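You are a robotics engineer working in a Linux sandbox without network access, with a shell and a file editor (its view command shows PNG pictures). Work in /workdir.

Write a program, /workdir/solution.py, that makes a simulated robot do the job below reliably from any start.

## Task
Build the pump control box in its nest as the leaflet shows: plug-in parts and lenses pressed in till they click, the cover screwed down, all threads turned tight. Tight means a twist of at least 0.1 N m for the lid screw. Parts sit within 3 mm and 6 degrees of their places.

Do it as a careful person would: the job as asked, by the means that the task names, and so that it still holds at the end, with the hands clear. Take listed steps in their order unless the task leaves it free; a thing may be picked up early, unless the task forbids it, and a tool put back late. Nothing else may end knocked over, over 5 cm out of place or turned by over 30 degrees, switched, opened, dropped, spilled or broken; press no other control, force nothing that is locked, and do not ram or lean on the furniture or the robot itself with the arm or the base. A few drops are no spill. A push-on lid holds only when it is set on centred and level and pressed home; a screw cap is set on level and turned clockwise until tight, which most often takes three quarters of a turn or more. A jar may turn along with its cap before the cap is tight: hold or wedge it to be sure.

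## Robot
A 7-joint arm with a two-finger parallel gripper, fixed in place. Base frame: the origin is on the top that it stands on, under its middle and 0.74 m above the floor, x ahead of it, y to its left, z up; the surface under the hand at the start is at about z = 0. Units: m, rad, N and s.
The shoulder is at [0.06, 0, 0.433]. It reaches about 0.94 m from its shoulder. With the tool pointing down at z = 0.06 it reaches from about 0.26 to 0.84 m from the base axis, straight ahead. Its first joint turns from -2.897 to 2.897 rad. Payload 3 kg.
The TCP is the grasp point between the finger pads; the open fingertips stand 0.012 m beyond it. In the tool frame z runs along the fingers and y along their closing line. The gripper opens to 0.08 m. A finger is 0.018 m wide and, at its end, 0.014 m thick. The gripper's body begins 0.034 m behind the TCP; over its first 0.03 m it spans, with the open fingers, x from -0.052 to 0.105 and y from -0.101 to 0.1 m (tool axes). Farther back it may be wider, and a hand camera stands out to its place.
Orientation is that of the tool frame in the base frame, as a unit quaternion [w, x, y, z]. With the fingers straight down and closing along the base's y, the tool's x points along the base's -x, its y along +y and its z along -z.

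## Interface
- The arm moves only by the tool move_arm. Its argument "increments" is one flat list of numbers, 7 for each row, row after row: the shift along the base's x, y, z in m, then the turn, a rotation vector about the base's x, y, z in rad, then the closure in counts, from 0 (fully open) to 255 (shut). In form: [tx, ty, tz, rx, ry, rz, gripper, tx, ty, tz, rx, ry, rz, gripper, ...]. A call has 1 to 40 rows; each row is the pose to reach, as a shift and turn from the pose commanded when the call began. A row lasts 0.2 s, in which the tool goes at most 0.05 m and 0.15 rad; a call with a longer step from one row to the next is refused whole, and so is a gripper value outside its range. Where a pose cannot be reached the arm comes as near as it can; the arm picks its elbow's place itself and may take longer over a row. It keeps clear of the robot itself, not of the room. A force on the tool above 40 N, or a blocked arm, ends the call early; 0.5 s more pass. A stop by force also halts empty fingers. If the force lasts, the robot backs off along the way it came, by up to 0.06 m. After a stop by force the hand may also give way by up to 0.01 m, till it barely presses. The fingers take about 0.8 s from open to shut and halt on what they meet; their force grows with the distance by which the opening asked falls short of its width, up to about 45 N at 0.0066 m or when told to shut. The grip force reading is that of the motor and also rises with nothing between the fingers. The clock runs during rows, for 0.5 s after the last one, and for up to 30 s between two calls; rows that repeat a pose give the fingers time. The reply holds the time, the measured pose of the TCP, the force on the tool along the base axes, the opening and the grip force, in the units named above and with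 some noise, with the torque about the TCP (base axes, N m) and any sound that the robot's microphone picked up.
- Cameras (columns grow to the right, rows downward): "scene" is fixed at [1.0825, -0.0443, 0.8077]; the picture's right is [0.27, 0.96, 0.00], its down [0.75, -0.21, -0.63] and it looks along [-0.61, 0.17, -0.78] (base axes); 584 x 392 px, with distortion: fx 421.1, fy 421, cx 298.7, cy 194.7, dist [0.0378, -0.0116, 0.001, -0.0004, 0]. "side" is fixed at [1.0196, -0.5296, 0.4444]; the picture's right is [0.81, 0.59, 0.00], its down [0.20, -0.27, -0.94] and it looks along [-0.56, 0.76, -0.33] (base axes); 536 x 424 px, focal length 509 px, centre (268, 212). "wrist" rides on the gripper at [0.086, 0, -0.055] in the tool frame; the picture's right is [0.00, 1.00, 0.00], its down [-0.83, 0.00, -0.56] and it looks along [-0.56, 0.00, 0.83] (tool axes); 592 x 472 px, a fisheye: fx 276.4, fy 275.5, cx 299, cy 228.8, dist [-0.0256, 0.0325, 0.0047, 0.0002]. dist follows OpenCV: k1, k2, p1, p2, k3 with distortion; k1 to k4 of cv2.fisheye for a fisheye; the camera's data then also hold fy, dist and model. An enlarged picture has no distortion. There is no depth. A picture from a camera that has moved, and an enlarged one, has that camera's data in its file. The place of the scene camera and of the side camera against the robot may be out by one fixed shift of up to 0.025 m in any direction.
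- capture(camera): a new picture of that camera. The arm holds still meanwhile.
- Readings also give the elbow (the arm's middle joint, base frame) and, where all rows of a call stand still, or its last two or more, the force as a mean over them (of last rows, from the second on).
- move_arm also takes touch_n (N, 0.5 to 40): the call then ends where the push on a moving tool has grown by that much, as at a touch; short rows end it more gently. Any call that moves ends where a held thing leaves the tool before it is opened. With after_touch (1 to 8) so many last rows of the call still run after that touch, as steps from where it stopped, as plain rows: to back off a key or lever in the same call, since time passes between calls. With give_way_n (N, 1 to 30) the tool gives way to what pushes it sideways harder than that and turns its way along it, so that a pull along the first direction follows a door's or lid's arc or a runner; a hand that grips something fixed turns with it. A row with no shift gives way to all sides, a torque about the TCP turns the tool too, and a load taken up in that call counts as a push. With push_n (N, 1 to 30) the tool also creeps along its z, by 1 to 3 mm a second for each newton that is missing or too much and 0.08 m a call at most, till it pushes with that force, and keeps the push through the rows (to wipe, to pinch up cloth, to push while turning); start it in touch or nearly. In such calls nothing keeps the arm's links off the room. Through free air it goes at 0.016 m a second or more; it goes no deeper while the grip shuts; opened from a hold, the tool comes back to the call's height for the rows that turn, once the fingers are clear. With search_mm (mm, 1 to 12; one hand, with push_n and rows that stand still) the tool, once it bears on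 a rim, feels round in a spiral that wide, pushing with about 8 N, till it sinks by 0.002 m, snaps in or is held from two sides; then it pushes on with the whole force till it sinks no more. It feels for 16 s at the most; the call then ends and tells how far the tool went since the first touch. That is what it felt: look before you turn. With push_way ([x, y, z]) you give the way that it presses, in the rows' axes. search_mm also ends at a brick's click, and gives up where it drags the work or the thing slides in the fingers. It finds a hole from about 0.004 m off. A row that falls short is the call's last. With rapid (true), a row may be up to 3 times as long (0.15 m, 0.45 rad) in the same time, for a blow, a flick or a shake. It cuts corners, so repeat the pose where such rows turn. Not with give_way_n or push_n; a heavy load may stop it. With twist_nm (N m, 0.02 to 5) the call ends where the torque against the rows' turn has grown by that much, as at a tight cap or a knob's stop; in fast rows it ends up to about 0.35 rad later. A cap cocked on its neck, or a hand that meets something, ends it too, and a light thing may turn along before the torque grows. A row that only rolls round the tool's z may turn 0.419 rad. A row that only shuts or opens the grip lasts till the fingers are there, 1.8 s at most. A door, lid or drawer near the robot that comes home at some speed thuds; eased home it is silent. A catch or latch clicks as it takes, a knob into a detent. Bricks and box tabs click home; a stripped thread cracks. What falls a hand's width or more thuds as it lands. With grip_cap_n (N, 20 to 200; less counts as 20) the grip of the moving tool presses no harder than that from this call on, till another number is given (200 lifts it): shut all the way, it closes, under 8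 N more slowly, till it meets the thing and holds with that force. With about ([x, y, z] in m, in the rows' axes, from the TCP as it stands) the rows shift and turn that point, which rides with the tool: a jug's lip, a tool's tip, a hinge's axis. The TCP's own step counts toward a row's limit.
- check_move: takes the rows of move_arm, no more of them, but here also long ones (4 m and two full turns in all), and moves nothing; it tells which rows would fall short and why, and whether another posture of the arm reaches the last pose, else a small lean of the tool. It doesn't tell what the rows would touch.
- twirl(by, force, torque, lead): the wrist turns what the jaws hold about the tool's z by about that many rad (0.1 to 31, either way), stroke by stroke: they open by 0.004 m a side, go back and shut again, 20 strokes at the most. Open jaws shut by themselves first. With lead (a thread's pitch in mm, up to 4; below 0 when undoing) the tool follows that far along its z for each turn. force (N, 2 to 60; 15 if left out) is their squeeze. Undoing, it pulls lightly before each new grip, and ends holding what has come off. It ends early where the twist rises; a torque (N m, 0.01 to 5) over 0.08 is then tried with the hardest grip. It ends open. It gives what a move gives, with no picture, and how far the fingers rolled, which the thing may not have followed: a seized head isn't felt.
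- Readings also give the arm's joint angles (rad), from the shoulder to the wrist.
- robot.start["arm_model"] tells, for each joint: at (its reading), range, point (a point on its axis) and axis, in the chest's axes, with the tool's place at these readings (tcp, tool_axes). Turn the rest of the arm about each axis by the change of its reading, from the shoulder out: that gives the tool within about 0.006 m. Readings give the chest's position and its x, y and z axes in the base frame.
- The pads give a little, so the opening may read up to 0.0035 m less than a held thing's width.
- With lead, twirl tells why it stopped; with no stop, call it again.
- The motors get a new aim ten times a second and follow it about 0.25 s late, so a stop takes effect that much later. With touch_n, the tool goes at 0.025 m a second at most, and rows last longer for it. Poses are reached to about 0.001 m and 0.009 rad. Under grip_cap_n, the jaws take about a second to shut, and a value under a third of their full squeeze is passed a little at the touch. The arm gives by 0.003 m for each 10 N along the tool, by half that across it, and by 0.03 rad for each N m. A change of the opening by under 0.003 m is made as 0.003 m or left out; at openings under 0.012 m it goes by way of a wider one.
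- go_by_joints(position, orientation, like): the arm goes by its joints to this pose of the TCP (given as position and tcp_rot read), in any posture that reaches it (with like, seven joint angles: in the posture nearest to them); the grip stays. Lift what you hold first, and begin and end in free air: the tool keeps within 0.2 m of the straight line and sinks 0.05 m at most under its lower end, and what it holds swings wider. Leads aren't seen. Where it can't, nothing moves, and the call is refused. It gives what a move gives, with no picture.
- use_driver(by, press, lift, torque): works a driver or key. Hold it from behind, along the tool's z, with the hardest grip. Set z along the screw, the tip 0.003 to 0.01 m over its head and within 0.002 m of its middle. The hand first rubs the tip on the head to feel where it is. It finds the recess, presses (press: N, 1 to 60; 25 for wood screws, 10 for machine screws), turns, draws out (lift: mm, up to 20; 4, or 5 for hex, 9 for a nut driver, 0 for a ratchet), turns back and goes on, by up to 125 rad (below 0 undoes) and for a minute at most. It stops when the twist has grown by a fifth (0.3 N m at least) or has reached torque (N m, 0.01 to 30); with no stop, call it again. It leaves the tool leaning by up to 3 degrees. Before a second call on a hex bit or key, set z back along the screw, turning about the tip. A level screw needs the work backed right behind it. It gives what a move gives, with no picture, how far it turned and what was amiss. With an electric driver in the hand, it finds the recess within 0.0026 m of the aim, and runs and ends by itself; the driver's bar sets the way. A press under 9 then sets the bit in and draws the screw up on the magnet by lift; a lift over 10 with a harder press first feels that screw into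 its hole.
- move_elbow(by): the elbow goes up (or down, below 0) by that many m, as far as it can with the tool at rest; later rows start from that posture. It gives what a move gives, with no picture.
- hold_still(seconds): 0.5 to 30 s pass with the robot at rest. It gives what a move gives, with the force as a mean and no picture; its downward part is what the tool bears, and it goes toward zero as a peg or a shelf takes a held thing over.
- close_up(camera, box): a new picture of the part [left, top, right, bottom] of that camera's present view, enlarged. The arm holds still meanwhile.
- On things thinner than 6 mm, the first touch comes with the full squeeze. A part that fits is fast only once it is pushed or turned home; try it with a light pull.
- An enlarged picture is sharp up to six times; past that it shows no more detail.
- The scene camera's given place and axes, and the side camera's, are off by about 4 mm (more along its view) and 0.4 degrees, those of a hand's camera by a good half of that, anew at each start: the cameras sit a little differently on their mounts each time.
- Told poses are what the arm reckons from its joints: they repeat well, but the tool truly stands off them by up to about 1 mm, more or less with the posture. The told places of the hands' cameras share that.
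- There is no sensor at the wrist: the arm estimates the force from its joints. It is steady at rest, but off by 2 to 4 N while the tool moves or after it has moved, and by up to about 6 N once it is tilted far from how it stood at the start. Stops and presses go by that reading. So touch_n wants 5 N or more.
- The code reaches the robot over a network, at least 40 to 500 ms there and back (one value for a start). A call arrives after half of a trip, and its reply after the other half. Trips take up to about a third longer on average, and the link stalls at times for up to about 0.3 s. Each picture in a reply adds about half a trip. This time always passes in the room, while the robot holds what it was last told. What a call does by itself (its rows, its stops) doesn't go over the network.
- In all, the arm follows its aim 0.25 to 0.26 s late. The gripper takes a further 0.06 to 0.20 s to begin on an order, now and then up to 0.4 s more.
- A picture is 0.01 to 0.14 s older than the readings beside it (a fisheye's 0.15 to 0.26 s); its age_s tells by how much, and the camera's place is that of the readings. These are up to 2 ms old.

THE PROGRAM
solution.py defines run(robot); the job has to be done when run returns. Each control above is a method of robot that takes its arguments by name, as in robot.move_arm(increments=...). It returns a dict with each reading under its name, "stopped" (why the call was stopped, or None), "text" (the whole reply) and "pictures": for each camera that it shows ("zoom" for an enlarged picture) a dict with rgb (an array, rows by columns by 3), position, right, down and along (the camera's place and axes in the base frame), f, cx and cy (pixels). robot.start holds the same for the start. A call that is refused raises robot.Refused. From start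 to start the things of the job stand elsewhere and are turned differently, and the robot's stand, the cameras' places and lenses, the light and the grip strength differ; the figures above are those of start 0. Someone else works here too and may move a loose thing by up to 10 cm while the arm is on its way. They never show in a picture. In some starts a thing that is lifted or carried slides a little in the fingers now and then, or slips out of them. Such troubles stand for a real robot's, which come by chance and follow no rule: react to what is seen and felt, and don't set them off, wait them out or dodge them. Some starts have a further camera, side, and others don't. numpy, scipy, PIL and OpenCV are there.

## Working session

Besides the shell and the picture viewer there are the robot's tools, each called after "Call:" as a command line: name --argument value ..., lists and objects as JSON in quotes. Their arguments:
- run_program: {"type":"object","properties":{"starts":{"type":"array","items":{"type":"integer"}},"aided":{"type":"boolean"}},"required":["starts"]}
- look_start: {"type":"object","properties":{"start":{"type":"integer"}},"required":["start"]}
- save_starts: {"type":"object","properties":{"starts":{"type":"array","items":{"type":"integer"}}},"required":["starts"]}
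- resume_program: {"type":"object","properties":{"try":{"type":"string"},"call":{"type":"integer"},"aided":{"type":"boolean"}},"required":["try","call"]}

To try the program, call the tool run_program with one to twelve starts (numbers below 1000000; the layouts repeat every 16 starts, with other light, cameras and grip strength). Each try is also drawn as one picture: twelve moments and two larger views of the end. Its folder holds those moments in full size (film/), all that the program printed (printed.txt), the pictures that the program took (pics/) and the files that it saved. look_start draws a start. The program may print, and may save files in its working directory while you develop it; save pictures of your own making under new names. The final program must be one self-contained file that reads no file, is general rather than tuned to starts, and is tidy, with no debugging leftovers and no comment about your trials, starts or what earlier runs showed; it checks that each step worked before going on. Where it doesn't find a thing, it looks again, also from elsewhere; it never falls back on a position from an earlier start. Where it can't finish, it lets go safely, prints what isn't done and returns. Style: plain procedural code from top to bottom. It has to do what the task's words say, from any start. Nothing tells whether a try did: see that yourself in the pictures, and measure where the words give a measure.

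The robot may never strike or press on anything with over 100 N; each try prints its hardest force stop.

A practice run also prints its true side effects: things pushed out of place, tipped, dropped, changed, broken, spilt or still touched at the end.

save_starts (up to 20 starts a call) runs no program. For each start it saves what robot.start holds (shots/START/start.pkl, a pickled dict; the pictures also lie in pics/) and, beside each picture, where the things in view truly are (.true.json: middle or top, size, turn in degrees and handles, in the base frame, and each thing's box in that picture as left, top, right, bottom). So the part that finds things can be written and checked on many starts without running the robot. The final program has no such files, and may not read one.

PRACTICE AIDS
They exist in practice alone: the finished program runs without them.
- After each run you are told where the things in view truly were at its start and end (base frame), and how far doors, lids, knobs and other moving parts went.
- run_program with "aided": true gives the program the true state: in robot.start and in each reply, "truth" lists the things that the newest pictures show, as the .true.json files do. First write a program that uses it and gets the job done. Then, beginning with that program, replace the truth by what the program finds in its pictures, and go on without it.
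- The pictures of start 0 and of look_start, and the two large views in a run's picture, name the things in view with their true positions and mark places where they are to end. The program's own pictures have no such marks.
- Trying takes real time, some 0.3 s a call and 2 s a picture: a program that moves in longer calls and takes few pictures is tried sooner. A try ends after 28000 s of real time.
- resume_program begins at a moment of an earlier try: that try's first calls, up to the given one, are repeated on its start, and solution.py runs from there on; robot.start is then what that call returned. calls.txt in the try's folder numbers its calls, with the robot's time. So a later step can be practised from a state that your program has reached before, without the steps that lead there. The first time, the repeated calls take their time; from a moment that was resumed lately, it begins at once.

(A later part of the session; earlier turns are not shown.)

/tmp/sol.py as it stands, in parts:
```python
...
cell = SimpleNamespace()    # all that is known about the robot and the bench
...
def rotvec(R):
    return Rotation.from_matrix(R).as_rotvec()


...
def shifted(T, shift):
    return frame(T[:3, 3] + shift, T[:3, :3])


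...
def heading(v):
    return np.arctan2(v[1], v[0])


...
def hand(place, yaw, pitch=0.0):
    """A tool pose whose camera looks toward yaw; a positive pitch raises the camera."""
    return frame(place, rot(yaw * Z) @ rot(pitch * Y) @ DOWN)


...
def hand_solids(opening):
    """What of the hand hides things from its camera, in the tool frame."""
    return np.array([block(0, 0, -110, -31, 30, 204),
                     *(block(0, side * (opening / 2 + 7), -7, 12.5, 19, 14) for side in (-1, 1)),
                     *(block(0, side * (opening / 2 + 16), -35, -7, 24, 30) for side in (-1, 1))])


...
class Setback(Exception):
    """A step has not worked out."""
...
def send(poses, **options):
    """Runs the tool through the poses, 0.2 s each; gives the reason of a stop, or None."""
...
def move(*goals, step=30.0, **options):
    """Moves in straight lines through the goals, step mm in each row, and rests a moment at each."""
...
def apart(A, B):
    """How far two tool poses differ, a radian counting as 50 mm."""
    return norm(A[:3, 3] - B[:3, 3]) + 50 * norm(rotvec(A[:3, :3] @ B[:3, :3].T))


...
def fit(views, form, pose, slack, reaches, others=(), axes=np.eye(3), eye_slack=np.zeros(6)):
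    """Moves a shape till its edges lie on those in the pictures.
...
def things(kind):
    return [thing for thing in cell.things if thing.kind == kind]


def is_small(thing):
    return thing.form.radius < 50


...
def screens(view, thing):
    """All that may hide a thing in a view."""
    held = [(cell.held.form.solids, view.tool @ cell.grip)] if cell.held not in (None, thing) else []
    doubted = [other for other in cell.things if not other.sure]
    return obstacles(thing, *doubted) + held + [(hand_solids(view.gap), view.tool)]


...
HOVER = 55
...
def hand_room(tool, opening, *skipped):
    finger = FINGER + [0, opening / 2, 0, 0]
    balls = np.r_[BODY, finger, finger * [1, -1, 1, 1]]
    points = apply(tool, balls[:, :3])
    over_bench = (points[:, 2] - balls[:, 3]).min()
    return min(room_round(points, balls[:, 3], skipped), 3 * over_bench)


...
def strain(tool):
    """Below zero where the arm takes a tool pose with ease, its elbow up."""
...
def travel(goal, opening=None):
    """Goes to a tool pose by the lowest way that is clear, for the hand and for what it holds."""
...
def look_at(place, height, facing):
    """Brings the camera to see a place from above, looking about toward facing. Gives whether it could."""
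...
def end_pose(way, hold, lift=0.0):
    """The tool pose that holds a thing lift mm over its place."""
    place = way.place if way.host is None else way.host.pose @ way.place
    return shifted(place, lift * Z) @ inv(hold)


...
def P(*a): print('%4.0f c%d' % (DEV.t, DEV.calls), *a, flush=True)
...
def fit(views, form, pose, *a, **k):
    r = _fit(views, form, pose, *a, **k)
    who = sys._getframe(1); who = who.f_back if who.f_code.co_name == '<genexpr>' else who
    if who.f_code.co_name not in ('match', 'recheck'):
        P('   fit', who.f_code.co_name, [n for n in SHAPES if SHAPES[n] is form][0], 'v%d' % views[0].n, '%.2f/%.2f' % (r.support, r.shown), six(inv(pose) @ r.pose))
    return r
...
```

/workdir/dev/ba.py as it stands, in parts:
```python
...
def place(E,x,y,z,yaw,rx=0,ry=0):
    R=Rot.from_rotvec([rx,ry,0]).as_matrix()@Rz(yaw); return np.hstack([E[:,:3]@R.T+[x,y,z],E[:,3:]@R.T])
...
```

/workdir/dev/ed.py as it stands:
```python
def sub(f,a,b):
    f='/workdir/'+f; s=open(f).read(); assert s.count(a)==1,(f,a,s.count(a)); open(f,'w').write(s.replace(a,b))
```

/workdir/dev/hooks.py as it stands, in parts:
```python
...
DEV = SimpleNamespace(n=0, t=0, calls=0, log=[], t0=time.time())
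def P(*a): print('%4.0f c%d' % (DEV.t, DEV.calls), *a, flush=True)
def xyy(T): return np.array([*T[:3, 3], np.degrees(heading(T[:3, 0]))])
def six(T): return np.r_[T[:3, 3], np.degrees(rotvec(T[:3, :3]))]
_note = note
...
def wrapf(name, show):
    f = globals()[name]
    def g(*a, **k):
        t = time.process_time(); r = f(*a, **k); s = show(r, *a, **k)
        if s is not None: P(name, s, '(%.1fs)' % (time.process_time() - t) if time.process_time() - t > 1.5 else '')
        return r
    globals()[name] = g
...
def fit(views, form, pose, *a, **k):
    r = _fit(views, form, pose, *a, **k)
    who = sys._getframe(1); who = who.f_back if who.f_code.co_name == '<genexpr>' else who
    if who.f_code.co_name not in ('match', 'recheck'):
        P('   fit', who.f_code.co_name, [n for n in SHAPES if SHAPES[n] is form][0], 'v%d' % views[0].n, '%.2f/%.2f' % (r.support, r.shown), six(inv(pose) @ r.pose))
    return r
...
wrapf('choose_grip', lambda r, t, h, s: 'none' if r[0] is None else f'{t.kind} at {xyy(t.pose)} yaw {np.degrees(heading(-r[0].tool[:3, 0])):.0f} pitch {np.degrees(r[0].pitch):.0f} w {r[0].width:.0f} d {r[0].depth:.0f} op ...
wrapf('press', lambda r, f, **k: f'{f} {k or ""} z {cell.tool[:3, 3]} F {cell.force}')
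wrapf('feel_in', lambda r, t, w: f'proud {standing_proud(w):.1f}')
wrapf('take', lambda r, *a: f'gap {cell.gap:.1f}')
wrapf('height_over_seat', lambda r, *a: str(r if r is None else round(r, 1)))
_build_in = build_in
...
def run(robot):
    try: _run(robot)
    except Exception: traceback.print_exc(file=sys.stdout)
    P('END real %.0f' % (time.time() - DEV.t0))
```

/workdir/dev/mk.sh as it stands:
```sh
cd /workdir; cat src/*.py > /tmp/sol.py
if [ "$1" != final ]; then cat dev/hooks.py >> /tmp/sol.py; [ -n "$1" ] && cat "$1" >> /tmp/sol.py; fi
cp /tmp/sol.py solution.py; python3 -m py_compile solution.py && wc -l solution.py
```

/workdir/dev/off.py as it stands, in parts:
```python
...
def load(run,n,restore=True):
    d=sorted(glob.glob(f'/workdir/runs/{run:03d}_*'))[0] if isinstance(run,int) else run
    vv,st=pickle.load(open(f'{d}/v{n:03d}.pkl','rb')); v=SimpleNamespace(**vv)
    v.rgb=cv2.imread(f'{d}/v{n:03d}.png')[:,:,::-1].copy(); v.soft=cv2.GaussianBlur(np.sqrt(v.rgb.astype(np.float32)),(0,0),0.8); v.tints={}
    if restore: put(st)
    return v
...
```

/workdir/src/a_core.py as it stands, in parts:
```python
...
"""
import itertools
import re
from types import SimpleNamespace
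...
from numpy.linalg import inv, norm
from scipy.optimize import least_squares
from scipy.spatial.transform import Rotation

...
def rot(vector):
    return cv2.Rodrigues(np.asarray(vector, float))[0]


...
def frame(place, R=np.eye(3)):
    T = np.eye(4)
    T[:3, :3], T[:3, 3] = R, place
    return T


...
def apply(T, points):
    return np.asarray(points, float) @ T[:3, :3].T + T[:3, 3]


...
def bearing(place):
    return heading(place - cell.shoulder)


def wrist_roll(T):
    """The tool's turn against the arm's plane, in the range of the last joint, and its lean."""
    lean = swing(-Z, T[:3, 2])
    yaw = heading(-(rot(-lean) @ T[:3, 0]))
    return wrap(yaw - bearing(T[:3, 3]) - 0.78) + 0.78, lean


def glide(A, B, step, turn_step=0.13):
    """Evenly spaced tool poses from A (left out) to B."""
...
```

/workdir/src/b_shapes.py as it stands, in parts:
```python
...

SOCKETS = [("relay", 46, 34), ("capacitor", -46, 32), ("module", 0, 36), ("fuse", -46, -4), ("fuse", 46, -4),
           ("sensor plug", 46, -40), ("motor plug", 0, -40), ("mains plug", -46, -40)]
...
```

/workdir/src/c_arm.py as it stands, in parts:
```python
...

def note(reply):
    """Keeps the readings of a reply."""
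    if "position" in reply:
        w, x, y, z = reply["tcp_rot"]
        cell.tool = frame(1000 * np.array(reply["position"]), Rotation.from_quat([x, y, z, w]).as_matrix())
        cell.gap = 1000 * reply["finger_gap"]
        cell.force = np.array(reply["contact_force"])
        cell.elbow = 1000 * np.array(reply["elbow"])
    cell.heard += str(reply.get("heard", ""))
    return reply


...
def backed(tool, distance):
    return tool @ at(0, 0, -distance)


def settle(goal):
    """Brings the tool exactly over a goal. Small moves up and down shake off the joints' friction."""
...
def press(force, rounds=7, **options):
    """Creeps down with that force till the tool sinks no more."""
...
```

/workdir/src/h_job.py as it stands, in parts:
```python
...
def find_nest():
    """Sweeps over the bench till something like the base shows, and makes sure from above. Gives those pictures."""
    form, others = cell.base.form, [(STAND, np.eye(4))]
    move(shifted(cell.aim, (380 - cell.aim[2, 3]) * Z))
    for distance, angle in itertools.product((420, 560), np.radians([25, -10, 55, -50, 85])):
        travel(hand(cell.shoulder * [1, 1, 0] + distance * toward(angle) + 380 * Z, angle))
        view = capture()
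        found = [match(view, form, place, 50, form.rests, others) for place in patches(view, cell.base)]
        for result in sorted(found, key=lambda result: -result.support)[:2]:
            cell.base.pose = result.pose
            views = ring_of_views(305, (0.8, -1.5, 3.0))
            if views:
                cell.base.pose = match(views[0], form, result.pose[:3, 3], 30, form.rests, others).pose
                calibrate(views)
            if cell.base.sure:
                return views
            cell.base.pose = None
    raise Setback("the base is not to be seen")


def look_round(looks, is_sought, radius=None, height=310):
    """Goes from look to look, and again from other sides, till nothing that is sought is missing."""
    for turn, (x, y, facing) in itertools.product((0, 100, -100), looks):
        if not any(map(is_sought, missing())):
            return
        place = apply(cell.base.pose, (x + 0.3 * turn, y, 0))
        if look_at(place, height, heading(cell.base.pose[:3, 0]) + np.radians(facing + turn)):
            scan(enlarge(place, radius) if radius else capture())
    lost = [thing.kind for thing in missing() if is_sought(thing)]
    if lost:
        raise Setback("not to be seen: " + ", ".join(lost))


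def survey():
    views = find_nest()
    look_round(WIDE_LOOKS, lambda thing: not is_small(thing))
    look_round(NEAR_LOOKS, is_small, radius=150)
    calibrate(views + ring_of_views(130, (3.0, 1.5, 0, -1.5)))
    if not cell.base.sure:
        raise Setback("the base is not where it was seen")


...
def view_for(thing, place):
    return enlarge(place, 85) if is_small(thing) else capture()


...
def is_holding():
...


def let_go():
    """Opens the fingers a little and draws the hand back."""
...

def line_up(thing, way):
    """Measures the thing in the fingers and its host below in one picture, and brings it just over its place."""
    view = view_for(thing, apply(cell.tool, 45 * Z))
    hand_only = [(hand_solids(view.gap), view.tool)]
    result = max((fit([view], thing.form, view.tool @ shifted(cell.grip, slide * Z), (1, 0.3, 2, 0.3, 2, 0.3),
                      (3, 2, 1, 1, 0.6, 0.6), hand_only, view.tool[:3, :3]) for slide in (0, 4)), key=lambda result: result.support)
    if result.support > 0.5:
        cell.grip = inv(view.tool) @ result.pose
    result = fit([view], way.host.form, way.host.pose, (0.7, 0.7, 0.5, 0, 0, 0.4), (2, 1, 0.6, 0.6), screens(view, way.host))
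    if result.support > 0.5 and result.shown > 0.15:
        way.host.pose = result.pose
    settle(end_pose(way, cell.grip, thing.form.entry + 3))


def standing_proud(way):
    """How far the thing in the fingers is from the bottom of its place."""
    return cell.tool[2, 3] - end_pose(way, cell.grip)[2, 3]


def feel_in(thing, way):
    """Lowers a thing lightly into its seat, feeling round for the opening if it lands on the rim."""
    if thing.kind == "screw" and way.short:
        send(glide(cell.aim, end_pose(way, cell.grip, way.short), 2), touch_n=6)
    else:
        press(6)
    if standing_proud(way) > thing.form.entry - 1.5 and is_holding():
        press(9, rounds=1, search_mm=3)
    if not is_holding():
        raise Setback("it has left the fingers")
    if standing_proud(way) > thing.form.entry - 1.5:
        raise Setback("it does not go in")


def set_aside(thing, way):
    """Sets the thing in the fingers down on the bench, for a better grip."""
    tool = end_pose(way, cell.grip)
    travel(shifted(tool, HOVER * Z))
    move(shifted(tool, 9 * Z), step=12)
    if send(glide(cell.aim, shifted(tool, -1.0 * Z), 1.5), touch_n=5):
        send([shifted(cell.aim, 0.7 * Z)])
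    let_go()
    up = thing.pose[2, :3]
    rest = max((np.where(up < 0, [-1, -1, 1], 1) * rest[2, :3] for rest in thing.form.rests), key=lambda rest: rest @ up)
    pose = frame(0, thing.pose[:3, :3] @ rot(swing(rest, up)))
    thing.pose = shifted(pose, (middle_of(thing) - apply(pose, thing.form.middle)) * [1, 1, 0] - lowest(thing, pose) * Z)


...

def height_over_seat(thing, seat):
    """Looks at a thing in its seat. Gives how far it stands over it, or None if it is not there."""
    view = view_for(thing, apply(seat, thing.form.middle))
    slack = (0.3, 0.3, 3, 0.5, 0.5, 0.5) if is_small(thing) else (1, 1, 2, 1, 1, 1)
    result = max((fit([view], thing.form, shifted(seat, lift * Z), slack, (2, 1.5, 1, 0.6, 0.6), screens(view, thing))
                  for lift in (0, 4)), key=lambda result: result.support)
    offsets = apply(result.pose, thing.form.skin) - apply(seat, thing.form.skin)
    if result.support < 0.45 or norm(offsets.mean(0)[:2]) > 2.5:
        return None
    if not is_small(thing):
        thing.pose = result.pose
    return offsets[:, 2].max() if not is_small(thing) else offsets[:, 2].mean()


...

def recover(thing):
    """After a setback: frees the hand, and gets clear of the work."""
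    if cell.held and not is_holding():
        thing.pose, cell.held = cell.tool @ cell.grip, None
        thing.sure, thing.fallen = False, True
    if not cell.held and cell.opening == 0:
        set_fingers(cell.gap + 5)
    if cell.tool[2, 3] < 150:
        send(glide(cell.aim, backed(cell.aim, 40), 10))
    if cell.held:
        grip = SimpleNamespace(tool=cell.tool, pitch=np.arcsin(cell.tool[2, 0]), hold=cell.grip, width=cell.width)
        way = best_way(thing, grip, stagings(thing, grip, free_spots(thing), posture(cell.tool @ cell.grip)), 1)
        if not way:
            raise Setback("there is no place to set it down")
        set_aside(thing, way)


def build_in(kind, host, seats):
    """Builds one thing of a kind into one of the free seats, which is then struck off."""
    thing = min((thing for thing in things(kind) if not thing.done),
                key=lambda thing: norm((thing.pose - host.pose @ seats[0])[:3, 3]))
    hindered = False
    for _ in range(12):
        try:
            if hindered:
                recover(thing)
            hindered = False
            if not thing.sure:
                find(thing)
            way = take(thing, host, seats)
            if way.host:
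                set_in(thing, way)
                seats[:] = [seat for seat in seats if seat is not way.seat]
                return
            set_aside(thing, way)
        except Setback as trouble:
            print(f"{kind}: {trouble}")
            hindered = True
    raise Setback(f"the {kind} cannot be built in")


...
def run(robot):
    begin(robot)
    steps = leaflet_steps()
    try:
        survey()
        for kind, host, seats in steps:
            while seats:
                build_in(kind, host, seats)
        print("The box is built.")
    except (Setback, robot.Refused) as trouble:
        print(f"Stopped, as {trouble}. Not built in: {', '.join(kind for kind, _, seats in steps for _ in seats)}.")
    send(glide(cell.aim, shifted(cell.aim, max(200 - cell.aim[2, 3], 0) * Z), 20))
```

View /workdir/pics/m.png

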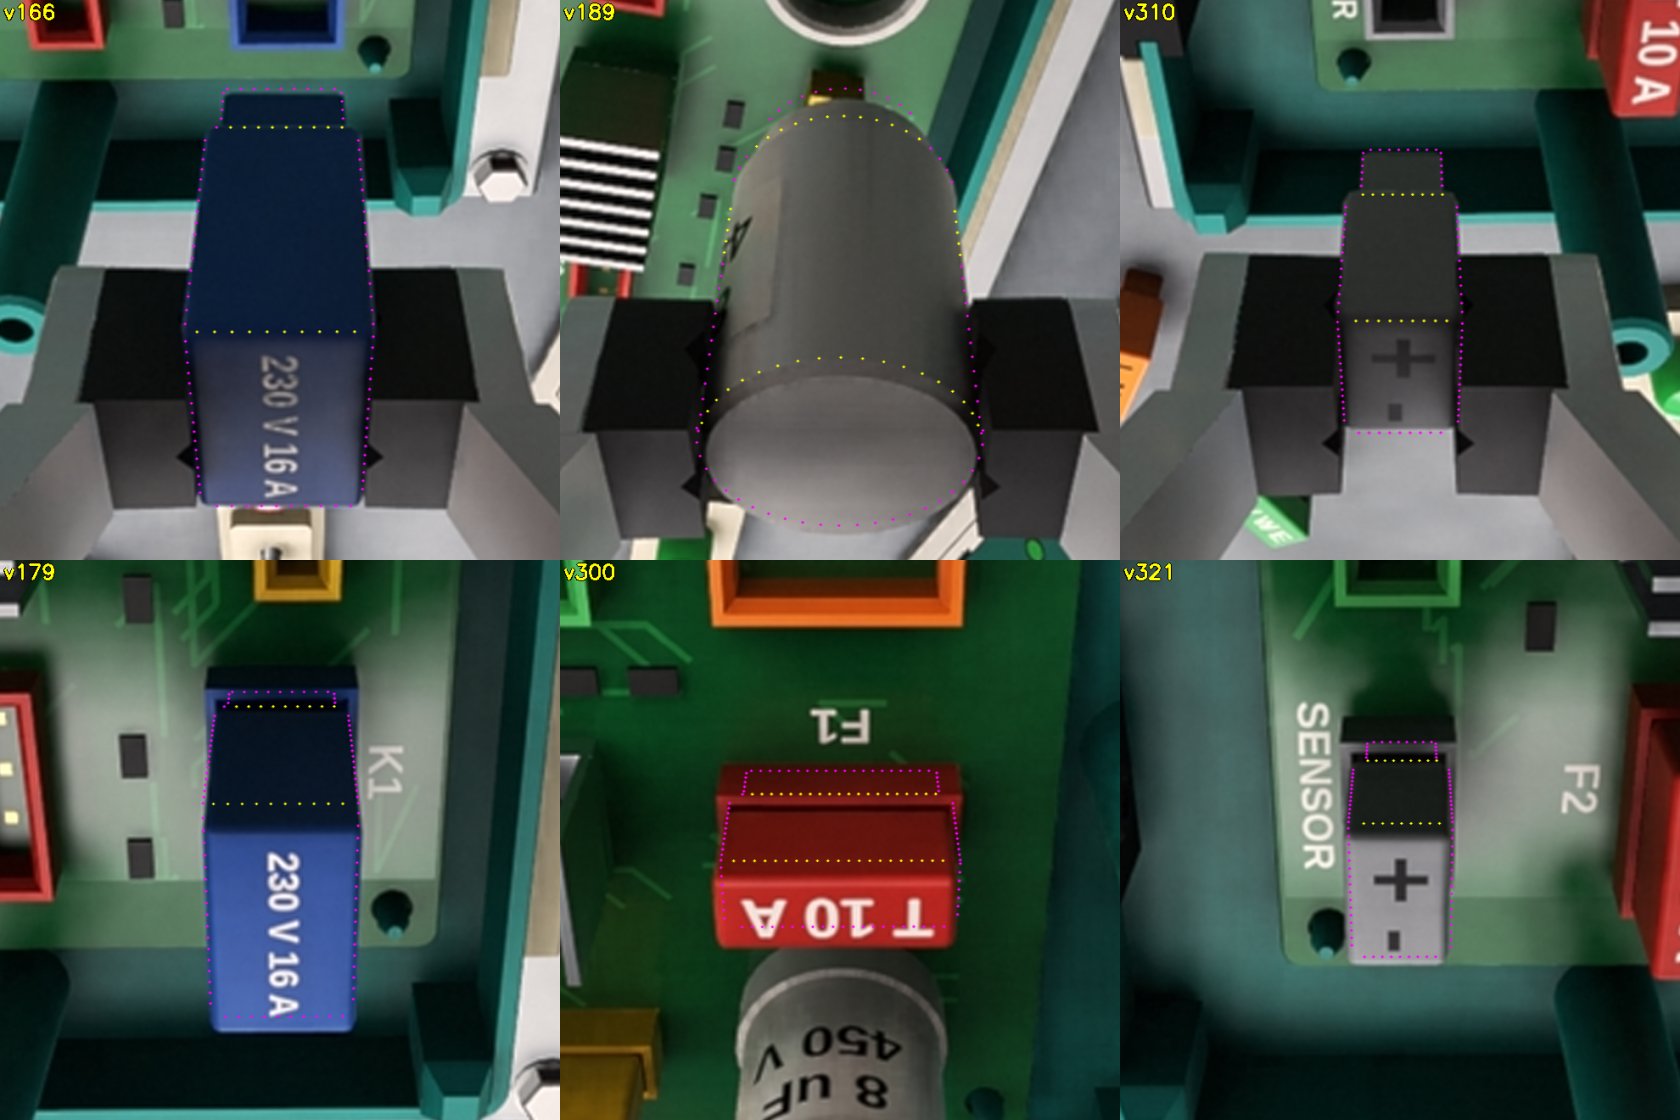

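```bash
cd /workdir; grep "====" runs/022_start2/printed.txt | cut -c1-50 | tr '\n' ';'; cat > /tmp/x1.py <<'E'
def survey():
    board=things('board')[0]
    for t in cell.things:
        if t.done and t.form.clicks:
            seat=t.pose
            top = seat[:3,3] + (t.form.size[2] + 12) * Z
            tools = [hand(top, heading(seat[:3, 0]) + turn * np.pi / 2) for turn in range(4)]
            tool = min((T for T in tools if strain(T) < 0), key=lambda T: apart(T, cell.tool) / 100 - min(hand_room(T, 0, t), 8))
            travel(shifted(tool, 30 * Z), 0); move(shifted(tool, 5 * Z),step=8)
            _press(5); a=cell.tool[:3,3].copy(); _press(30,rounds=2); b=cell.tool[:3,3].copy(); F=cell.force; _press(5,rounds=1); c=cell.tool[:3,3].copy()
            P(t.kind, 'top', a[2]-12-t.form.size[2]-22, c[2]-12-t.form.size[2]-22, b-a, F)
            move(shifted(tool, 30 * Z), step=15)
    raise Setback('done')
def _press(force, rounds=7, **options):
    for _ in range(rounds):
        height = cell.tool[2, 3]
        stop = send([cell.aim] * 9, push_n=force, push_way=[0, 0, -1], **options)
        if stop or height - cell.tool[2, 3] < 1.5: break
E
n=$(grep "==== cover" runs/022_start2/printed.txt | awk '{print substr($2,2)-1}'); echo $n; python3 dev/res.py 22 $n /tmp/x1.py; sed -n "$((n-1)),$((n+1))p" runs/022_start2/calls.txt
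```

```text
 117 c58 ==== grommet real 90; 156 c81 ==== grommet real 123; 196 c104 ==== grommet real 156; 251 c132 ==== board real 196; 293 c156 ==== relay real 243; 336 c180 ==== capacitor real 292; 397 c215 ==== module real 370; 435 c237 ==== fuse real 417; 473 c260 ==== fuse real 459; 553 c301 ==== sensor plug real 552; 590 c322 ==== motor plug real 593; 678 c368 ==== mains plug real 720; 728 c393 ==== cover real 801;392
1481 solution.py
022_start2
391 727.8 s hold_still
392 727.9 s close_up
393 731.3 s move_arm
```

Call:
resume_program --try "022_start2" --call 392

```text
start 2: the program ran to its end; ended at 846 s after 57 calls; force stops 0; side effects: none; picture: runs/023_start2/film.png
truly, at the start (base frame, m): cable grommet middle [0.401, 0.135, 0.009], turned -35.0 degrees; cable grommet middle [0.255, 0.172, 0.009], turned 11.0 degrees; cable grommet middle [0.191, 0.127, 0.009], turned -12.0 degrees; control board middle [0.232, 0.275, 0.014], turned 0.0 degrees; control box cover middle [0.008, 0.404, 0.029], turned 12.0 degrees; mains plug middle [0.611, 0.164, 0.013], turned -24.0 degrees; motor plug middle [0.668, 0.192, 0.013], turned 26.0 degrees; sensor plug middle [0.628, 0.05, 0.013], turned -16.0 degrees; fuse carrier middle [0.684, 0.123, 0.012], turned 16.0 degrees; fuse carrier middle [0.844, 0.099, 0.012], turned 18.0 degrees; motor relay middle [0.607, 0.252, 0.018], turned -11.0 degrees; program module middle [0.614, 0.124, 0.016], turned 9.0 degrees; plug-in capacitor middle [0.76, 0.23, 0.022], turned -16.0 degrees; green lamp lens middle [0.625, 0.3, 0.014], turned 0.0 degrees; red lamp lens middle [0.67, 0.3, 0.014], turned 0.0 degrees; lid screw middle [0.715, 0.3, 0.016], turned 0.0 degrees
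truly, at the end (base frame, m): cable grommet middle [0.404, 0.191, 0.023], turned 0.0 degrees; cable grommet middle [0.45, 0.191, 0.023], turned 0.0 degrees; cable grommet middle [0.497, 0.191, 0.023], turned -180.0 degrees; control board middle [0.451, 0.274, 0.034], turned 0.0 degrees; control box cover middle [0.008, 0.404, 0.029], turned 12.0 degrees; mains plug middle [0.405, 0.234, 0.035], turned 0.0 degrees; motor plug middle [0.451, 0.234, 0.035], turned 0.0 degrees; sensor plug middle [0.497, 0.234, 0.035], turned 0.0 degrees; fuse carrier middle [0.497, 0.27, 0.034], turned 0.0 degrees; fuse carrier middle [0.405, 0.27, 0.034], turned 0.0 degrees; motor relay middle [0.497, 0.308, 0.041], turned 0.0 degrees; program module middle [0.451, 0.31, 0.038], turned 0.0 degrees; plug-in capacitor middle [0.405, 0.306, 0.044], turned 10.0 degrees; green lamp lens middle [0.625, 0.3, 0.014], turned 0.0 degrees; red lamp lens middle [0.67, 0.3, 0.014], turned 0.0 degrees; lid screw middle [0.715, 0.3, 0.016], turned 0.0 degrees
 744 c400 relay top 2.4000000000000057 1.0 [-0.8 -0.1 -1.5] [-14.8  -8.4  29.8]
 758 c407 module top 1.0 1.0 [ 0.   0.3 -0.1] [-10.3  -7.3  30.7]
 772 c414 motor plug top 0.7999999999999972 0.7999999999999972 [ 0.   0.1 -0.1] [-11.3  -5.3  29.6]
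 786 c421 mains plug top 0.7000000000000028 0.7000000000000028 [ 0.1 -0.1 -0.2] [-9.7 -4.1 30. ]
 800 c428 fuse top 1.1000000000000014 0.8999999999999986 [ 0.1 -0.1 -0.4] [-13.6  -8.   29.4]
 815 c434 fuse top 2.0 0.7999999999999972 [ 0.1 -0.1 -1.4] [-9.1 -7.3 29.2]
 829 c441 capacitor top 0.8999999999999915 0.8999999999999915 [ 0.   0.  -0.1] [-7.1 -6.3 29.2]
 843 c448 sensor plug top 2.1000000000000014 1.0 [-1.3 -0.1 -1.6] [-14.   -8.6  30.5]
Stopped, as done. Not built in: cover, screw, screw, green lens, red lens.
 846 c450 END real 967
```

```bash
cd /workdir; cat > /tmp/a.py <<'E'
exec(open('/workdir/dev/off.py').read())
import re
ns=sorted({int(m) for m in re.findall(r'fit line_up \D+ v(\d+)',open(glob.glob('runs/022*/printed.txt')[0]).read())})
for n in ns:
    v=load(22,n); t=cell.held; T=v.tool@cell.grip; ho=[(hand_solids(v.gap),v.tool)]; o=[]
    for sl in ((1e-3,0,0,0,0,0),(1,.3,0,0,0,0),(1,.3,2,0,0,0),(1,.3,2,0,.3,0)):
        r=fit([v],t.form,T,sl,(2,1,1,.6,.6),ho,v.tool[:3,:3]); d=v.tool[:3,:3].T@(r.pose-T)[:3,3]; a=np.degrees(v.tool[:3,:3].T@rotvec(r.pose[:3,:3]@T[:3,:3].T))
        o.append(f'{r.support:.2f} {d[0]:4.1f} {d[1]:4.1f} {d[2]:4.1f} {a[1]:4.1f}')
    print(n,f'{t.kind:11}',' | '.join(o))
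E
python3 /tmp/a.py
```

```text
67 grommet     0.55 -0.0 -0.0  0.0 -0.0 | 0.74 -1.0  0.1 -0.0 -0.0 | 0.76 -1.4  0.1  0.3 -0.0 | 0.76 -1.4  0.1  0.3 -0.1
90 grommet     0.68 -0.0 -0.0 -0.0  0.0 | 0.78 -0.6 -0.1 -0.0  0.0 | 0.78 -1.0 -0.1  0.3  0.0 | 0.78 -1.0 -0.1  0.3 -0.0
116 grommet     0.71  0.0 -0.0 -0.0  0.0 | 0.81  0.2 -0.1 -0.0  0.0 | 0.83 -0.4 -0.2  0.5  0.0 | 0.83 -0.6 -0.2  0.6 -0.1
142 board       0.68 -0.0 -0.0  0.0  0.0 | 0.83 -0.5 -0.6  0.0  0.0 | 0.86 -0.6 -0.5  0.4  0.0 | 0.86 -0.7 -0.5  0.5  0.2
166 relay       0.66  0.0  0.0 -0.0  0.0 | 0.74 -0.4  0.1  0.0  0.0 | 0.74 -0.3  0.1 -0.1  0.0 | 0.74 -0.4  0.1 -0.1 -0.1
189 capacitor   0.43 -0.0 -0.0  0.0 -0.0 | 0.62 -1.5  0.3  0.0 -0.0 | 0.64 -0.9  0.3 -0.5 -0.0 | 0.65 -0.9  0.3 -0.5 -0.2
224 module      0.71 -0.0 -0.0 -0.0  0.0 | 0.87 -0.4 -0.2 -0.0  0.0 | 0.87 -0.3 -0.2 -0.1  0.0 | 0.87 -0.2 -0.2 -0.1  0.1
246 fuse        0.73  0.0 -0.0  0.0 -0.0 | 0.75  0.8  0.1 -0.0 -0.0 | 0.83 -0.8  0.1  1.0 -0.0 | 0.84 -0.7  0.1  0.9  0.2
282 fuse        0.72 -0.0  0.0 -0.0  0.0 | 0.88 -0.8  0.0 -0.0  0.0 | 0.87 -1.3 -0.0  0.4  0.0 | 0.88 -1.3  0.0  0.4 -0.1
310 sensor plug 0.60 -0.0 -0.0 -0.0 -0.0 | 0.63 -0.2 -0.1 -0.0 -0.0 | 0.74 -1.5 -0.0  1.3 -0.0 | 0.75 -1.5 -0.0  1.3 -0.1
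331 motor plug  0.68 -0.0 -0.0 -0.0  0.0 | 0.89 -0.8  0.2 -0.0  0.0 | 0.82  0.5  0.2 -0.7  0.0 | 0.83  0.7  0.2 -0.8  0.1
353 motor plug  0.78 -0.0  0.0  0.0  0.0 | 0.80 -0.3  0.0  0.0  0.0 | 0.80  0.6  0.0 -0.5  0.0 | 0.81  0.6  0.0 -0.4  0.0
377 mains plug  0.86  0.0  0.0 -0.0 -0.0 | 0.87  0.0  0.1  0.0 -0.0 | 0.87  0.3  0.1 -0.2 -0.0 | 0.87  0.3  0.1 -0.2 -0.0
403 cover       0.65  0.0 -0.0 -0.0 -0.0 | 0.65  0.1 -0.8 -0.0 -0.0 | 0.79 -0.0 -0.2 -1.0 -0.0 | 0.80  0.0 -0.2 -1.0  0.1
```

```bash
cd /workdir; python3 - <<'E'
exec(open('dev/ed.py').read())
s=open('src/h_job.py').read()
def cut(s,a,b,new):
    i=s.index(a); j=s.index(b,i); return s[:i]+new+s[j:]
s=cut(s,'def line_up','def standing_proud','''def check_grip(view, thing):
    """Measures whether the thing has slid in the fingers."""
    def measure(start, slack):
        return fit([view], thing.form, view.tool @ start @ cell.grip, slack, (3, 2, 1, 1, 0.6, 0.6),
                   [(hand_solids(view.gap), view.tool)], view.tool[:3, :3])

    kept = measure(np.eye(4), (1, 0.3, 0, 0, 0, 0))
    slid = max((measure(frame(slide * Z, rot(tilt * Y)), (1, 0.3, 2, 0, 0.3, 0))
                for slide in (0, 3, 7) for tilt in (0, 0.15, -0.15)), key=lambda result: result.support)
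    if slid.support > max(kept.support + 0.15, 0.55):
        cell.grip = inv(view.tool) @ slid.pose
    elif kept.support > 0.5:
        cell.grip = (cell.grip + inv(view.tool) @ kept.pose) / 2


def line_up(thing, way):
    """Measures the thing in the fingers and its host below in one picture, and brings it just over its place."""
    view = view_for(thing, apply(cell.tool, 45 * Z))
    check_grip(view, thing)
    result = fit([view], way.host.form, way.host.pose, (0.7, 0.7, 0, 0, 0, 0.4), (2, 1, 0.6, 0.6), screens(view, way.host))
    if result.support > 0.5 and result.shown > 0.15:
        way.host.pose = result.pose
    settle(end_pose(way, cell.grip, thing.form.entry + 3))


''')
s=cut(s,'def feel_in','def set_aside','''def feel_in(thing, way):
    """Lowers a thing lightly into its seat, feeling round for the opening if it lands on the rim."""
    rim = thing.form.entry - 0.8
    if thing.kind == "screw" and way.short:
        send(glide(cell.aim, end_pose(way, cell.grip, way.short), 2), touch_n=6)
    else:
        press(6)
    if standing_proud(way) > rim and is_holding():
        press(9, rounds=1, search_mm=3)
    if not is_holding():
        raise Setback("it has left the fingers")
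    if standing_proud(way) > rim:
        raise Setback("it does not go in")


''')
s=cut(s,'def height_over_seat','def recover','''def see_in_seat(thing, seat):
    """Looks, if need be from several sides, how a thing stands in its seat."""
    middle, facing = apply(seat, thing.form.middle), heading(-cell.tool[:3, 0])
    slack = (0.3, 0.3, 3, 0.2, 0.2, 0.2) if is_small(thing) else (1, 1, 2, 1, 1, 1)
    for turn in (0, 1.6, 3.2, -1.6):
        if turn == 0 or look_at(middle, middle[2] + 60 + thing.form.radius, facing + turn):
            view = view_for(thing, middle)
            result = max((fit([view], thing.form, shifted(seat, lift * Z), slack, (2, 1.5, 1, 0.6, 0.6), screens(view, thing))
                          for lift in (0, 4, 8)), key=lambda result: result.support)
            if result.support > 0.5 and norm(apply(result.pose, thing.form.middle)[:2] - middle[:2]) < 3:
                thing.pose, thing.loose = result.pose, False
                return
    thing.sure, thing.fallen = False, True
    raise Setback("it is not in its seat")


def press_with_fingertips(thing, seat, force, extra=0.0):
    """Presses on top of a thing, and on by extra mm. Gives how far it then stands over its seat."""
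    top = apply(seat, thing.form.solids[thing.form.handle][:3] * [1, 1, 0] + (thing.form.size[2] + 12) * Z)
    tools = [hand(top, heading(seat[:3, 0]) + turn * np.pi / 2) for turn in range(4)]
    tool = min((T for T in tools if strain(T) < 0), key=lambda T: apart(T, cell.tool) / 100 - min(hand_room(T, 0, thing), 8))
    travel(shifted(tool, 40 * Z), 0)
    settle(shifted(tool, (max(thing.pose[2, 3] - seat[2, 3], 0) + 4) * Z))
    press(6)
    if force > 6:
        press(force, rounds=2)
        if extra:
            send([shifted(cell.aim, -extra * Z)] * 4)
        press(4, rounds=1)
    proud = cell.tool[2, 3] - top[2]
    move(shifted(tool, 40 * Z), step=15)
    return proud


def press_home(thing, seat):
    """Presses a thing down till it is level with its seat and, if it is of that kind, has clicked."""
    for extra in (0, 1.0, 1.4):
        proud = press_with_fingertips(thing, seat, 30 if thing.form.clicks else 15, extra * thing.form.clicks)
        if abs(proud) < 2 and ("snap" in cell.heard or not thing.form.clicks):
            return
    see_in_seat(thing, seat)
    raise Setback("it is not home")


def turn_screw():
    """Turns the screw between the fingers by up to four turns. Gives whether it came tight."""
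    stop = str(note(cell.robot.twirl(by=25, force=20, torque=0.2, lead=1.0))["stopped"])
    cell.aim, cell.opening = cell.tool, cell.gap
    slipped = re.search(r"at about ([\\d.]+) N m", stop)
    return "torque asked" in stop or bool(slipped and float(slipped[1]) > 0.13)


def screw_down(thing, seat):
    """Turns the screw that stands in its hole till it has come tight twice, the fingers clear of the cover."""
    head = seat[:3, 3] + (thing.form.size[2] - 3 + 12) * Z
    tool = hand(head, bearing(head) + np.clip(wrist_roll(cell.tool)[0], -0.5, 2.0))
    travel(shifted(tool, HOVER * Z), 19)
    settle(shifted(tool, 10 * Z))
    move(shifted(tool, THREAD * Z), step=2, touch_n=8)
    tight = []
    while len(tight) < 7 and tight[-2:] != [True, True]:
        if cell.tool[2, 3] < head[2]:
            send([shifted(cell.aim, (head[2] - cell.tool[2, 3]) * Z)] * 2)
        tight.append(turn_screw())
    move(backed(cell.aim, 40), step=10)
    if tight[-2:] != [True, True] or abs(press_with_fingertips(thing, seat, 6)) > 1.6:
        see_in_seat(thing, seat)
        raise Setback("it does not come tight")


def set_in(thing, way):
    """Puts the thing in the fingers into its seat and makes sure that it is home."""
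    travel(end_pose(way, cell.grip, HOVER))
    line_up(thing, way)
    seat, cell.heard = way.host.pose @ way.place, ""
    feel_in(thing, way)
    if not way.short:
        if thing.kind != "screw":
            press(14, rounds=2)
        press(3, rounds=1)
    felt = standing_proud(way)
    let_go()
    see_in_seat(thing, seat)
    seen = (apply(thing.pose, thing.form.skin) - apply(seat, thing.form.skin))[:, 2].max()
    if thing.kind == "screw":
        seat = shifted(seat, -THREAD * Z)
        screw_down(thing, seat)
    elif thing.form.clicks or felt > 1.5 or seen > 2.5:
        press_home(thing, seat)
    thing.pose, thing.done = seat, True


''')
s=s.replace('''        raise Setback("not to be seen: " + ", ".join(lost))''','''        raise Impasse("nowhere to be seen: " + ", ".join(lost))''')
s=s.replace('''    raise Setback("the base is not to be seen")''','''    raise Impasse("the base is not to be seen")''')
s=s.replace('''raise Setback("the base is not where''','''raise Impasse("the base is not where''')
s=s.replace('''    raise Setback(f"the {kind} cannot be built in")''','''    raise Impasse(f"the {kind} cannot be built in")''')
s=s.replace('''    except (Setback, robot.Refused) as trouble:
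        print(f"Stopped, as {trouble}. Not built in: {', '.join(kind for kind, _, seats in steps for _ in seats)}.")
''','''    except (Impasse, Setback, robot.Refused) as trouble:
        print(f"Stopped: {trouble}. Not built in: {', '.join(kind for kind, _, seats in steps for _ in seats)}.")
        with contextlib.suppress(Setback, robot.Refused):
            recover()
''')
s=s.replace('def recover(thing):\n    """After a setback: frees the hand, and gets clear of the work."""\n','def recover():\n    """After a setback: frees the hand, and gets clear of the work."""\n    thing = cell.held\n').replace('recover(thing)','recover()')
open('src/h_job.py','w').write(s)
sub('src/c_arm.py','''def note(reply):''','''class Impasse(Exception):
    """The job cannot go on."""


def note(reply):''')
sub('src/a_core.py','import itertools\n','import contextlib\nimport itertools\n')
sub('src/a_core.py','from scipy.optimize import least_squares\n','')
sub('src/b_shapes.py','''SOCKETS = [''','''THREAD = 4      # how far a screw goes down on its thread

SOCKETS = [''')
sub('dev/hooks.py',"wrapf('height_over_seat', lambda r, *a: str(r if r is None else round(r, 1)))","""wrapf('press_with_fingertips', lambda r, *a: '%.1f' % r)
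wrapf('see_in_seat', lambda r, t, s: f'v{DEV.calls - 1} {DEV.best:.2f} {six(inv(s) @ t.pose)}')
_check_grip = check_grip
def check_grip(v, t):
    g = cell.grip; DEV.fits = []; _check_grip(v, t); P('check_grip v%d kept %.2f slid %.2f' % (v.n, DEV.fits[0], max(DEV.fits[1:])), (cell.grip - g)[:3, 3], np.degrees(rotvec(cell.grip[:3, :3] @ g[:3, :3].T)))""")
sub('dev/hooks.py',"""    if who.f_code.co_name not in ('match', 'recheck'):""","""    DEV.fits.append(r.support); DEV.best = max(DEV.fits[-3:])
    if who.f_code.co_name not in ('match', 'recheck', 'measure', 'see_in_seat'):""")
sub('dev/hooks.py',"log=[],","fits=[],")
sub('dev/hooks.py',"""wrapf('press', lambda r, f, **k: f'{f} {k or ""} z {cell.tool[:3, 3]} F {cell.force}')\n""","""wrapf('press', lambda r, f, **k: f'{f} {cell.tool[:3, 3]} F {cell.force}' if f > 4 else None)\n""")
sub('dev/hooks.py',"""    P('END real %.0f' % (time.time() - DEV.t0))""","""    P('END real %.0f' % (time.time() - DEV.t0))
    sys.stdout.write(' ' * 3000 + '\\n' + ' | '.join(DEV.said)[-700:] + '\\n')
DEV.said = []
def print(*a, **k):
    if 'flush' not in k: DEV.said.append('c%d ' % DEV.calls + ' '.join(map(str, a)))
    sys.stdout.write(' '.join(map(str, a)) + '\\n')""")
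E
python3 dev/res.py 22 392
```

```text
1511 solution.py
022_start2
```

Call:
resume_program --try "022_start2" --call 392

```text
start 2: the program ran to its end; ended at 1243 s after 62 calls; force stops 0; side effects: none; picture: runs/024_start2/film.png
truly, at the start (base frame, m): cable grommet middle [0.401, 0.135, 0.009], turned -35.0 degrees; cable grommet middle [0.255, 0.172, 0.009], turned 11.0 degrees; cable grommet middle [0.191, 0.127, 0.009], turned -12.0 degrees; control board middle [0.232, 0.275, 0.014], turned 0.0 degrees; control box cover middle [0.008, 0.404, 0.029], turned 12.0 degrees; mains plug middle [0.611, 0.164, 0.013], turned -24.0 degrees; motor plug middle [0.668, 0.192, 0.013], turned 26.0 degrees; sensor plug middle [0.628, 0.05, 0.013], turned -16.0 degrees; fuse carrier middle [0.684, 0.123, 0.012], turned 16.0 degrees; fuse carrier middle [0.844, 0.099, 0.012], turned 18.0 degrees; motor relay middle [0.607, 0.252, 0.018], turned -11.0 degrees; program module middle [0.614, 0.124, 0.016], turned 9.0 degrees; plug-in capacitor middle [0.76, 0.23, 0.022], turned -16.0 degrees; green lamp lens middle [0.625, 0.3, 0.014], turned 0.0 degrees; red lamp lens middle [0.67, 0.3, 0.014], turned 0.0 degrees; lid screw middle [0.715, 0.3, 0.016], turned 0.0 degrees
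truly, at the end (base frame, m): cable grommet middle [0.404, 0.19, 0.023], turned 0.0 degrees; cable grommet middle [0.45, 0.19, 0.023], turned 0.0 degrees; cable grommet middle [0.496, 0.19, 0.023], turned -180.0 degrees; control board middle [0.45, 0.273, 0.034], turned 0.0 degrees; control box cover middle [0.45, 0.265, 0.061], turned 0.0 degrees; mains plug middle [0.404, 0.233, 0.035], turned 0.0 degrees; motor plug middle [0.45, 0.233, 0.035], turned 0.0 degrees; sensor plug middle [0.496, 0.233, 0.036], turned 0.0 degrees; fuse carrier middle [0.496, 0.269, 0.035], turned 0.0 degrees; fuse carrier middle [0.404, 0.269, 0.036], turned 0.0 degrees; motor relay middle [0.497, 0.307, 0.041], turned 0.0 degrees; program module middle [0.45, 0.309, 0.038], turned 0.0 degrees; plug-in capacitor middle [0.404, 0.305, 0.044], turned 10.0 degrees; green lamp lens middle [0.625, 0.3, 0.014], turned 0.0 degrees; red lamp lens middle [0.67, 0.3, 0.014], turned 0.0 degrees; lid screw middle [0.364, 0.265, 0.066], turned 0.0 degrees
                                                                                                                                                                                                                                                                                                                                                                                                                                                                                                                                                                                                                                                                                                                                                                                                                                                                                                                                                                                                                                                                                                                                                                                                                                                                                                                                                                                                            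                                                                                                                                                                                                                                                                                                                                                                                                                                                                                                                                                                      
c453 screw: it does not come tight | c454 screw: there is no room to take it | c454 screw: there is no room to take it | c454 screw: there is no room to take it | c454 screw: there is no room to take it | c454 screw: there is no room to take it | c454 screw: there is no room to take it | c454 screw: there is no room to take it | c454 screw: there is no room to take it | c454 screw: there is no room to take it | c454 screw: there is no room to take it | c454 screw: there is no room to take it | c454 Stopped: the screw cannot be built in. Not built in: screw, screw, green lens, red lens.
```

```bash
cd /workdir; python3 - <<'E'
exec(open('dev/ed.py').read())
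s=open('dev/hooks.py').read()
s=s[:s.index("    sys.stdout.write(' ' * 3000")]+'''    sys.stdout.write('real %.0f ' % (time.time() - DEV.t0) + ' | '.join(DEV.said)[-500:] + '\\n')
DEV.said = []
def print(*a):
    DEV.said.append('c%d ' % DEV.calls + ' '.join(map(str, a))[:70]); P('PRINT', *a)
'''
s=s.replace("def P(*a): print('%4.0f c%d' % (DEV.t, DEV.calls), *a, flush=True)","def P(*a):\n    with open('log.txt', 'a') as f: f.write(' '.join(map(str, ('%4.0f c%d' % (DEV.t, DEV.calls), *a))) + '\\n')")
open('dev/hooks.py','w').write(s)
E
cut -c1-210 runs/024_start2/printed.txt | head -48
```

```text
 728 c393 ==== cover real 0
 728 c393 choose_grip cover at [  7.5 405.3   0.   11.9] yaw 12 pitch 0 w 37 d 13 open 49 askew False final True short 0 
 732 c396 choose_grip cover at [  6.8 403.9   0.   12. ] yaw 12 pitch 0 w 37 d 13 open 49 askew False final True short 0 
 740 c400 take gap 36.7 
 749 c405 check_grip v404 kept 0.59 slid 0.80 [-0.7 -0.1 -1.2] [-0. -0.  0.]
 749 c405    fit line_up base v404 0.00/0.00 [0. 0. 0. 0. 0. 0.]
 761 c411 press 6 [449.  265.2  88.7] F [-1.4 -1.1  4.8] 
 761 c411 feel_in proud 1.4 
 763 c412 press 14 [449.3 265.3  88.7] F [-2.7 -1.6 14. ] 
 771 c418 see_in_seat v417 0.79 [-0.4  0.   1.4  0.4  0.3 -0. ] 
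 771 c418 ==== screw real 53
 771 c418 choose_grip screw at [716.4 299.2   4.   -0.1] yaw -15 pitch 0 w 11 d 4 open 23 askew False final True short 0 
 775 c421 choose_grip screw at [714.2 300.    4.    0.1] yaw -15 pitch 0 w 11 d 4 open 23 askew False final True short 0 
 783 c425 take gap 9.6 
 789 c428 check_grip v427 kept 0.70 slid 0.73 [-0.  0.  0.] [-0.  0. -0.]
 789 c428    fit line_up cover v427 0.44/0.64 [0.6 0.2 0.  0.  0.  0. ]
 799 c432 press 6 [363.3 264.7  90.4] F [-3.3 -2.3  7.6] 
 799 c432 feel_in proud 0.3 
 806 c438 see_in_seat v437 0.75 [-0.  -0.  -0.4 -0.  -0.  -0. ] 
 919 c445    >> the twist at the wrist rose to the torque asked for  [364.7 264.4  87.7] gap 17.2 [-0.7 -1.2  0.4]
1154 c449    >> it turns too hard, or the strokes slip, at about 0.16 N m  [363.6 264.7  87.7] gap 17.2 [-0.8 -1.1  0. ]
1224 c453 see_in_seat v452 0.88 [ 0.1 -0.1 -0.3  0.   0.   0. ] 
screw: it does not come tight
1226 c454 choose_grip none 
screw: there is no room to take it
1226 c454 choose_grip none 
screw: there is no room to take it
1226 c454 choose_grip none 
screw: there is no room to take it
1226 c454 choose_grip none 
screw: there is no room to take it
1226 c454 choose_grip none 
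screw: there is no room to take it
1226 c454 choose_grip none 
screw: there is no room to take it
1226 c454 choose_grip none 
screw: there is no room to take it
1226 c454 choose_grip none 
screw: there is no room to take it
1226 c454 choose_grip none 
screw: there is no room to take it
1226 c454 choose_grip none 
screw: there is no room to take it
1226 c454 choose_grip none 
screw: there is no room to take it
Stopped: the screw cannot be built in. Not built in: screw, screw, green lens, red lens.
1242 c455 END real 863
                                                                                                                                                                                                                  
```

```bash
cd /workdir; sed -n 438,456p runs/024_start2/calls.txt; tail -25 runs/024_start2/calls.txt | head -22; grep -l twirl runs/*/printed.txt runs/*/calls.txt; grep -h -i "twist\|hard" runs/01*/printed.txt | cut -c1-420 | head -12
```

```text
438 808.4 s move_arm
439 810.4 s move_arm
440 811.4 s move_arm
441 812.4 s move_arm
442 813.9 s move_arm
443 874.2 s twirl
444 918.9 s twirl
445 987.1 s twirl
446 1064.9 s twirl
447 1129.4 s twirl
448 1153.7 s twirl
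449 1221.8 s twirl
450 1223.4 s move_arm
451 1224.5 s hold_still
452 1224.7 s close_up
453 1226.2 s move_arm
454 1242.5 s move_arm
430 796.3 s move_arm
431 798.7 s move_arm
432 801.1 s move_arm
433 802.3 s move_arm
434 803.8 s move_arm
435 805.2 s move_arm
436 806.5 s hold_still
437 806.6 s close_up
438 808.4 s move_arm
439 810.4 s move_arm
440 811.4 s move_arm
441 812.4 s move_arm
442 813.9 s move_arm
443 874.2 s twirl
444 918.9 s twirl
445 987.1 s twirl
446 1064.9 s twirl
447 1129.4 s twirl
448 1153.7 s twirl
449 1221.8 s twirl
450 1223.4 s move_arm
451 1224.5 s hold_still
runs/013_start7/printed.txt
runs/013_start7/calls.txt
runs/024_start2/calls.txt
down     t=99 p [824.7 158.7  34.3] dp [1.2 0.9 5.3] dr [ 4. -3.  3.] F [-1.3, 0.0, 1.4] T [0.0, -0.2, 0.19] gap 0.0222 0.1 STOP stopped in row 3: the force on the tool passed its limit at 40 N (the readings are from after the stop); the commanded pose is now the measured one {'stops so far': '1, the hardest at 40 N', 'stopped in row 3': 'the force on the tool passed its limit at 40 N (the readings are from after the
grip     t=100 p [824.1 157.9  34.3] dp [-0.6 -0.8  0. ] dr [ 2. -4. -0.] F [-0.7, 1.2, -0.2] T [-0.35, -0.12, 0.07] gap 0.0089 38.8   {'mean force': [-0.9, 0.78, 0.05], 'stops so far': '1, the hardest at 40 N'}
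lift     t=101 p [822.6 157.6 120.7] dp [-0.9 -0.2  0.7] dr [ 3. -2.  2.] F [-0.4, 0.6, -0.6] T [-0.28, -0.08, 0.07] gap 0.0089 39.0   {'stops so far': '1, the hardest at 40 N'}
         t=104 p [404.  268.5 125.4] dp [ 0.1 -0.6 -0.9] dr [ 4. -4.  0.] F [0.9, 0.6, 0.6] T [-0.27, 0.15, 0.24] gap 0.0089 38.6   {'stops so far': '1, the hardest at 40 N'}
         t=106 p [403.9 269.   81.2] dp [-0.  -0.1 -0.1] dr [ 2. -4. -0.] F [-0.6, 0.6, -0.4] T [-0.27, -0.1, 0.18] gap 0.0089 39.2   {'stops so far': '1, the hardest at 40 N'}
above    t=108 p [403.9 269.2  68.5] dp [-0.   0.1  0.2] dr [ 1. -3. -0.] F [-0.2, 0.6, 0.1] T [-0.25, -0.02, 0.03] gap 0.0089 38.6   {'stops so far': '1, the hardest at 40 N'}
push6    t=111 p [403.9 269.1  62.7] dp [-0.  -0.  -5.7] dr [-1. -5. -0.] F [-0.5, -0.6, 6.3] T [-0.31, -0.06, 0.14] gap 0.0089 38.5   {'mean force': [-0.9, -0.23, 4.72], 'stops so far': '1, the hardest at 40 N'}
open     t=113 p [403.8 269.1  62.9] dp [-0.1  0.   0.2] dr [-1. -1. -0.] F [-1.1, 0.5, 1.2] T [-0.38, 0.03, 0.15] gap 0.0139 0.1   {'mean force': [-1.17, 0.53, 1.56], 'stops so far': '1, the hardest at 40 N'}
         t=114 p [403.4 268.5 131.5] dp [-0.4 -0.6 -1.4] dr [ 1. -3. -0.] F [0.4, 0.4, -0.9] T [-0.11, 0.01, -0.01] gap 0.0139 0.0   {'stops so far': '1, the hardest at 40 N'}
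         t=116 p [603.7 131.6 118.6] dp [ 0.2 -0.2 -1.4] dr [1. 8. 0.] F [-0.7, 1.3, -0.4] T [-0.29, -0.16, 0.08] gap 0.0239 0.0   {'stops so far': '1, the hardest at 40 N'}
         t=117 p [604.4 132.3  44.9] dp [ 0.9  0.5 -0.1] dr [-1. -1.  0.] F [-0.9, 0.6, 0.4] T [-0.27, 0.03, 0.11] gap 0.0239 0.1   {'stops so far': '1, the hardest at 40 N'}
down     t=118 p [602.6 132.3  25.2] dp [-0.9  0.5  0.2] dr [-0. -1.  0.] F [-1.5, 0.1, 0.5] T [-0.09, -0.3, 0.04] gap 0.0239 0.0   {'stops so far': '1, the hardest at 40 N'}
```

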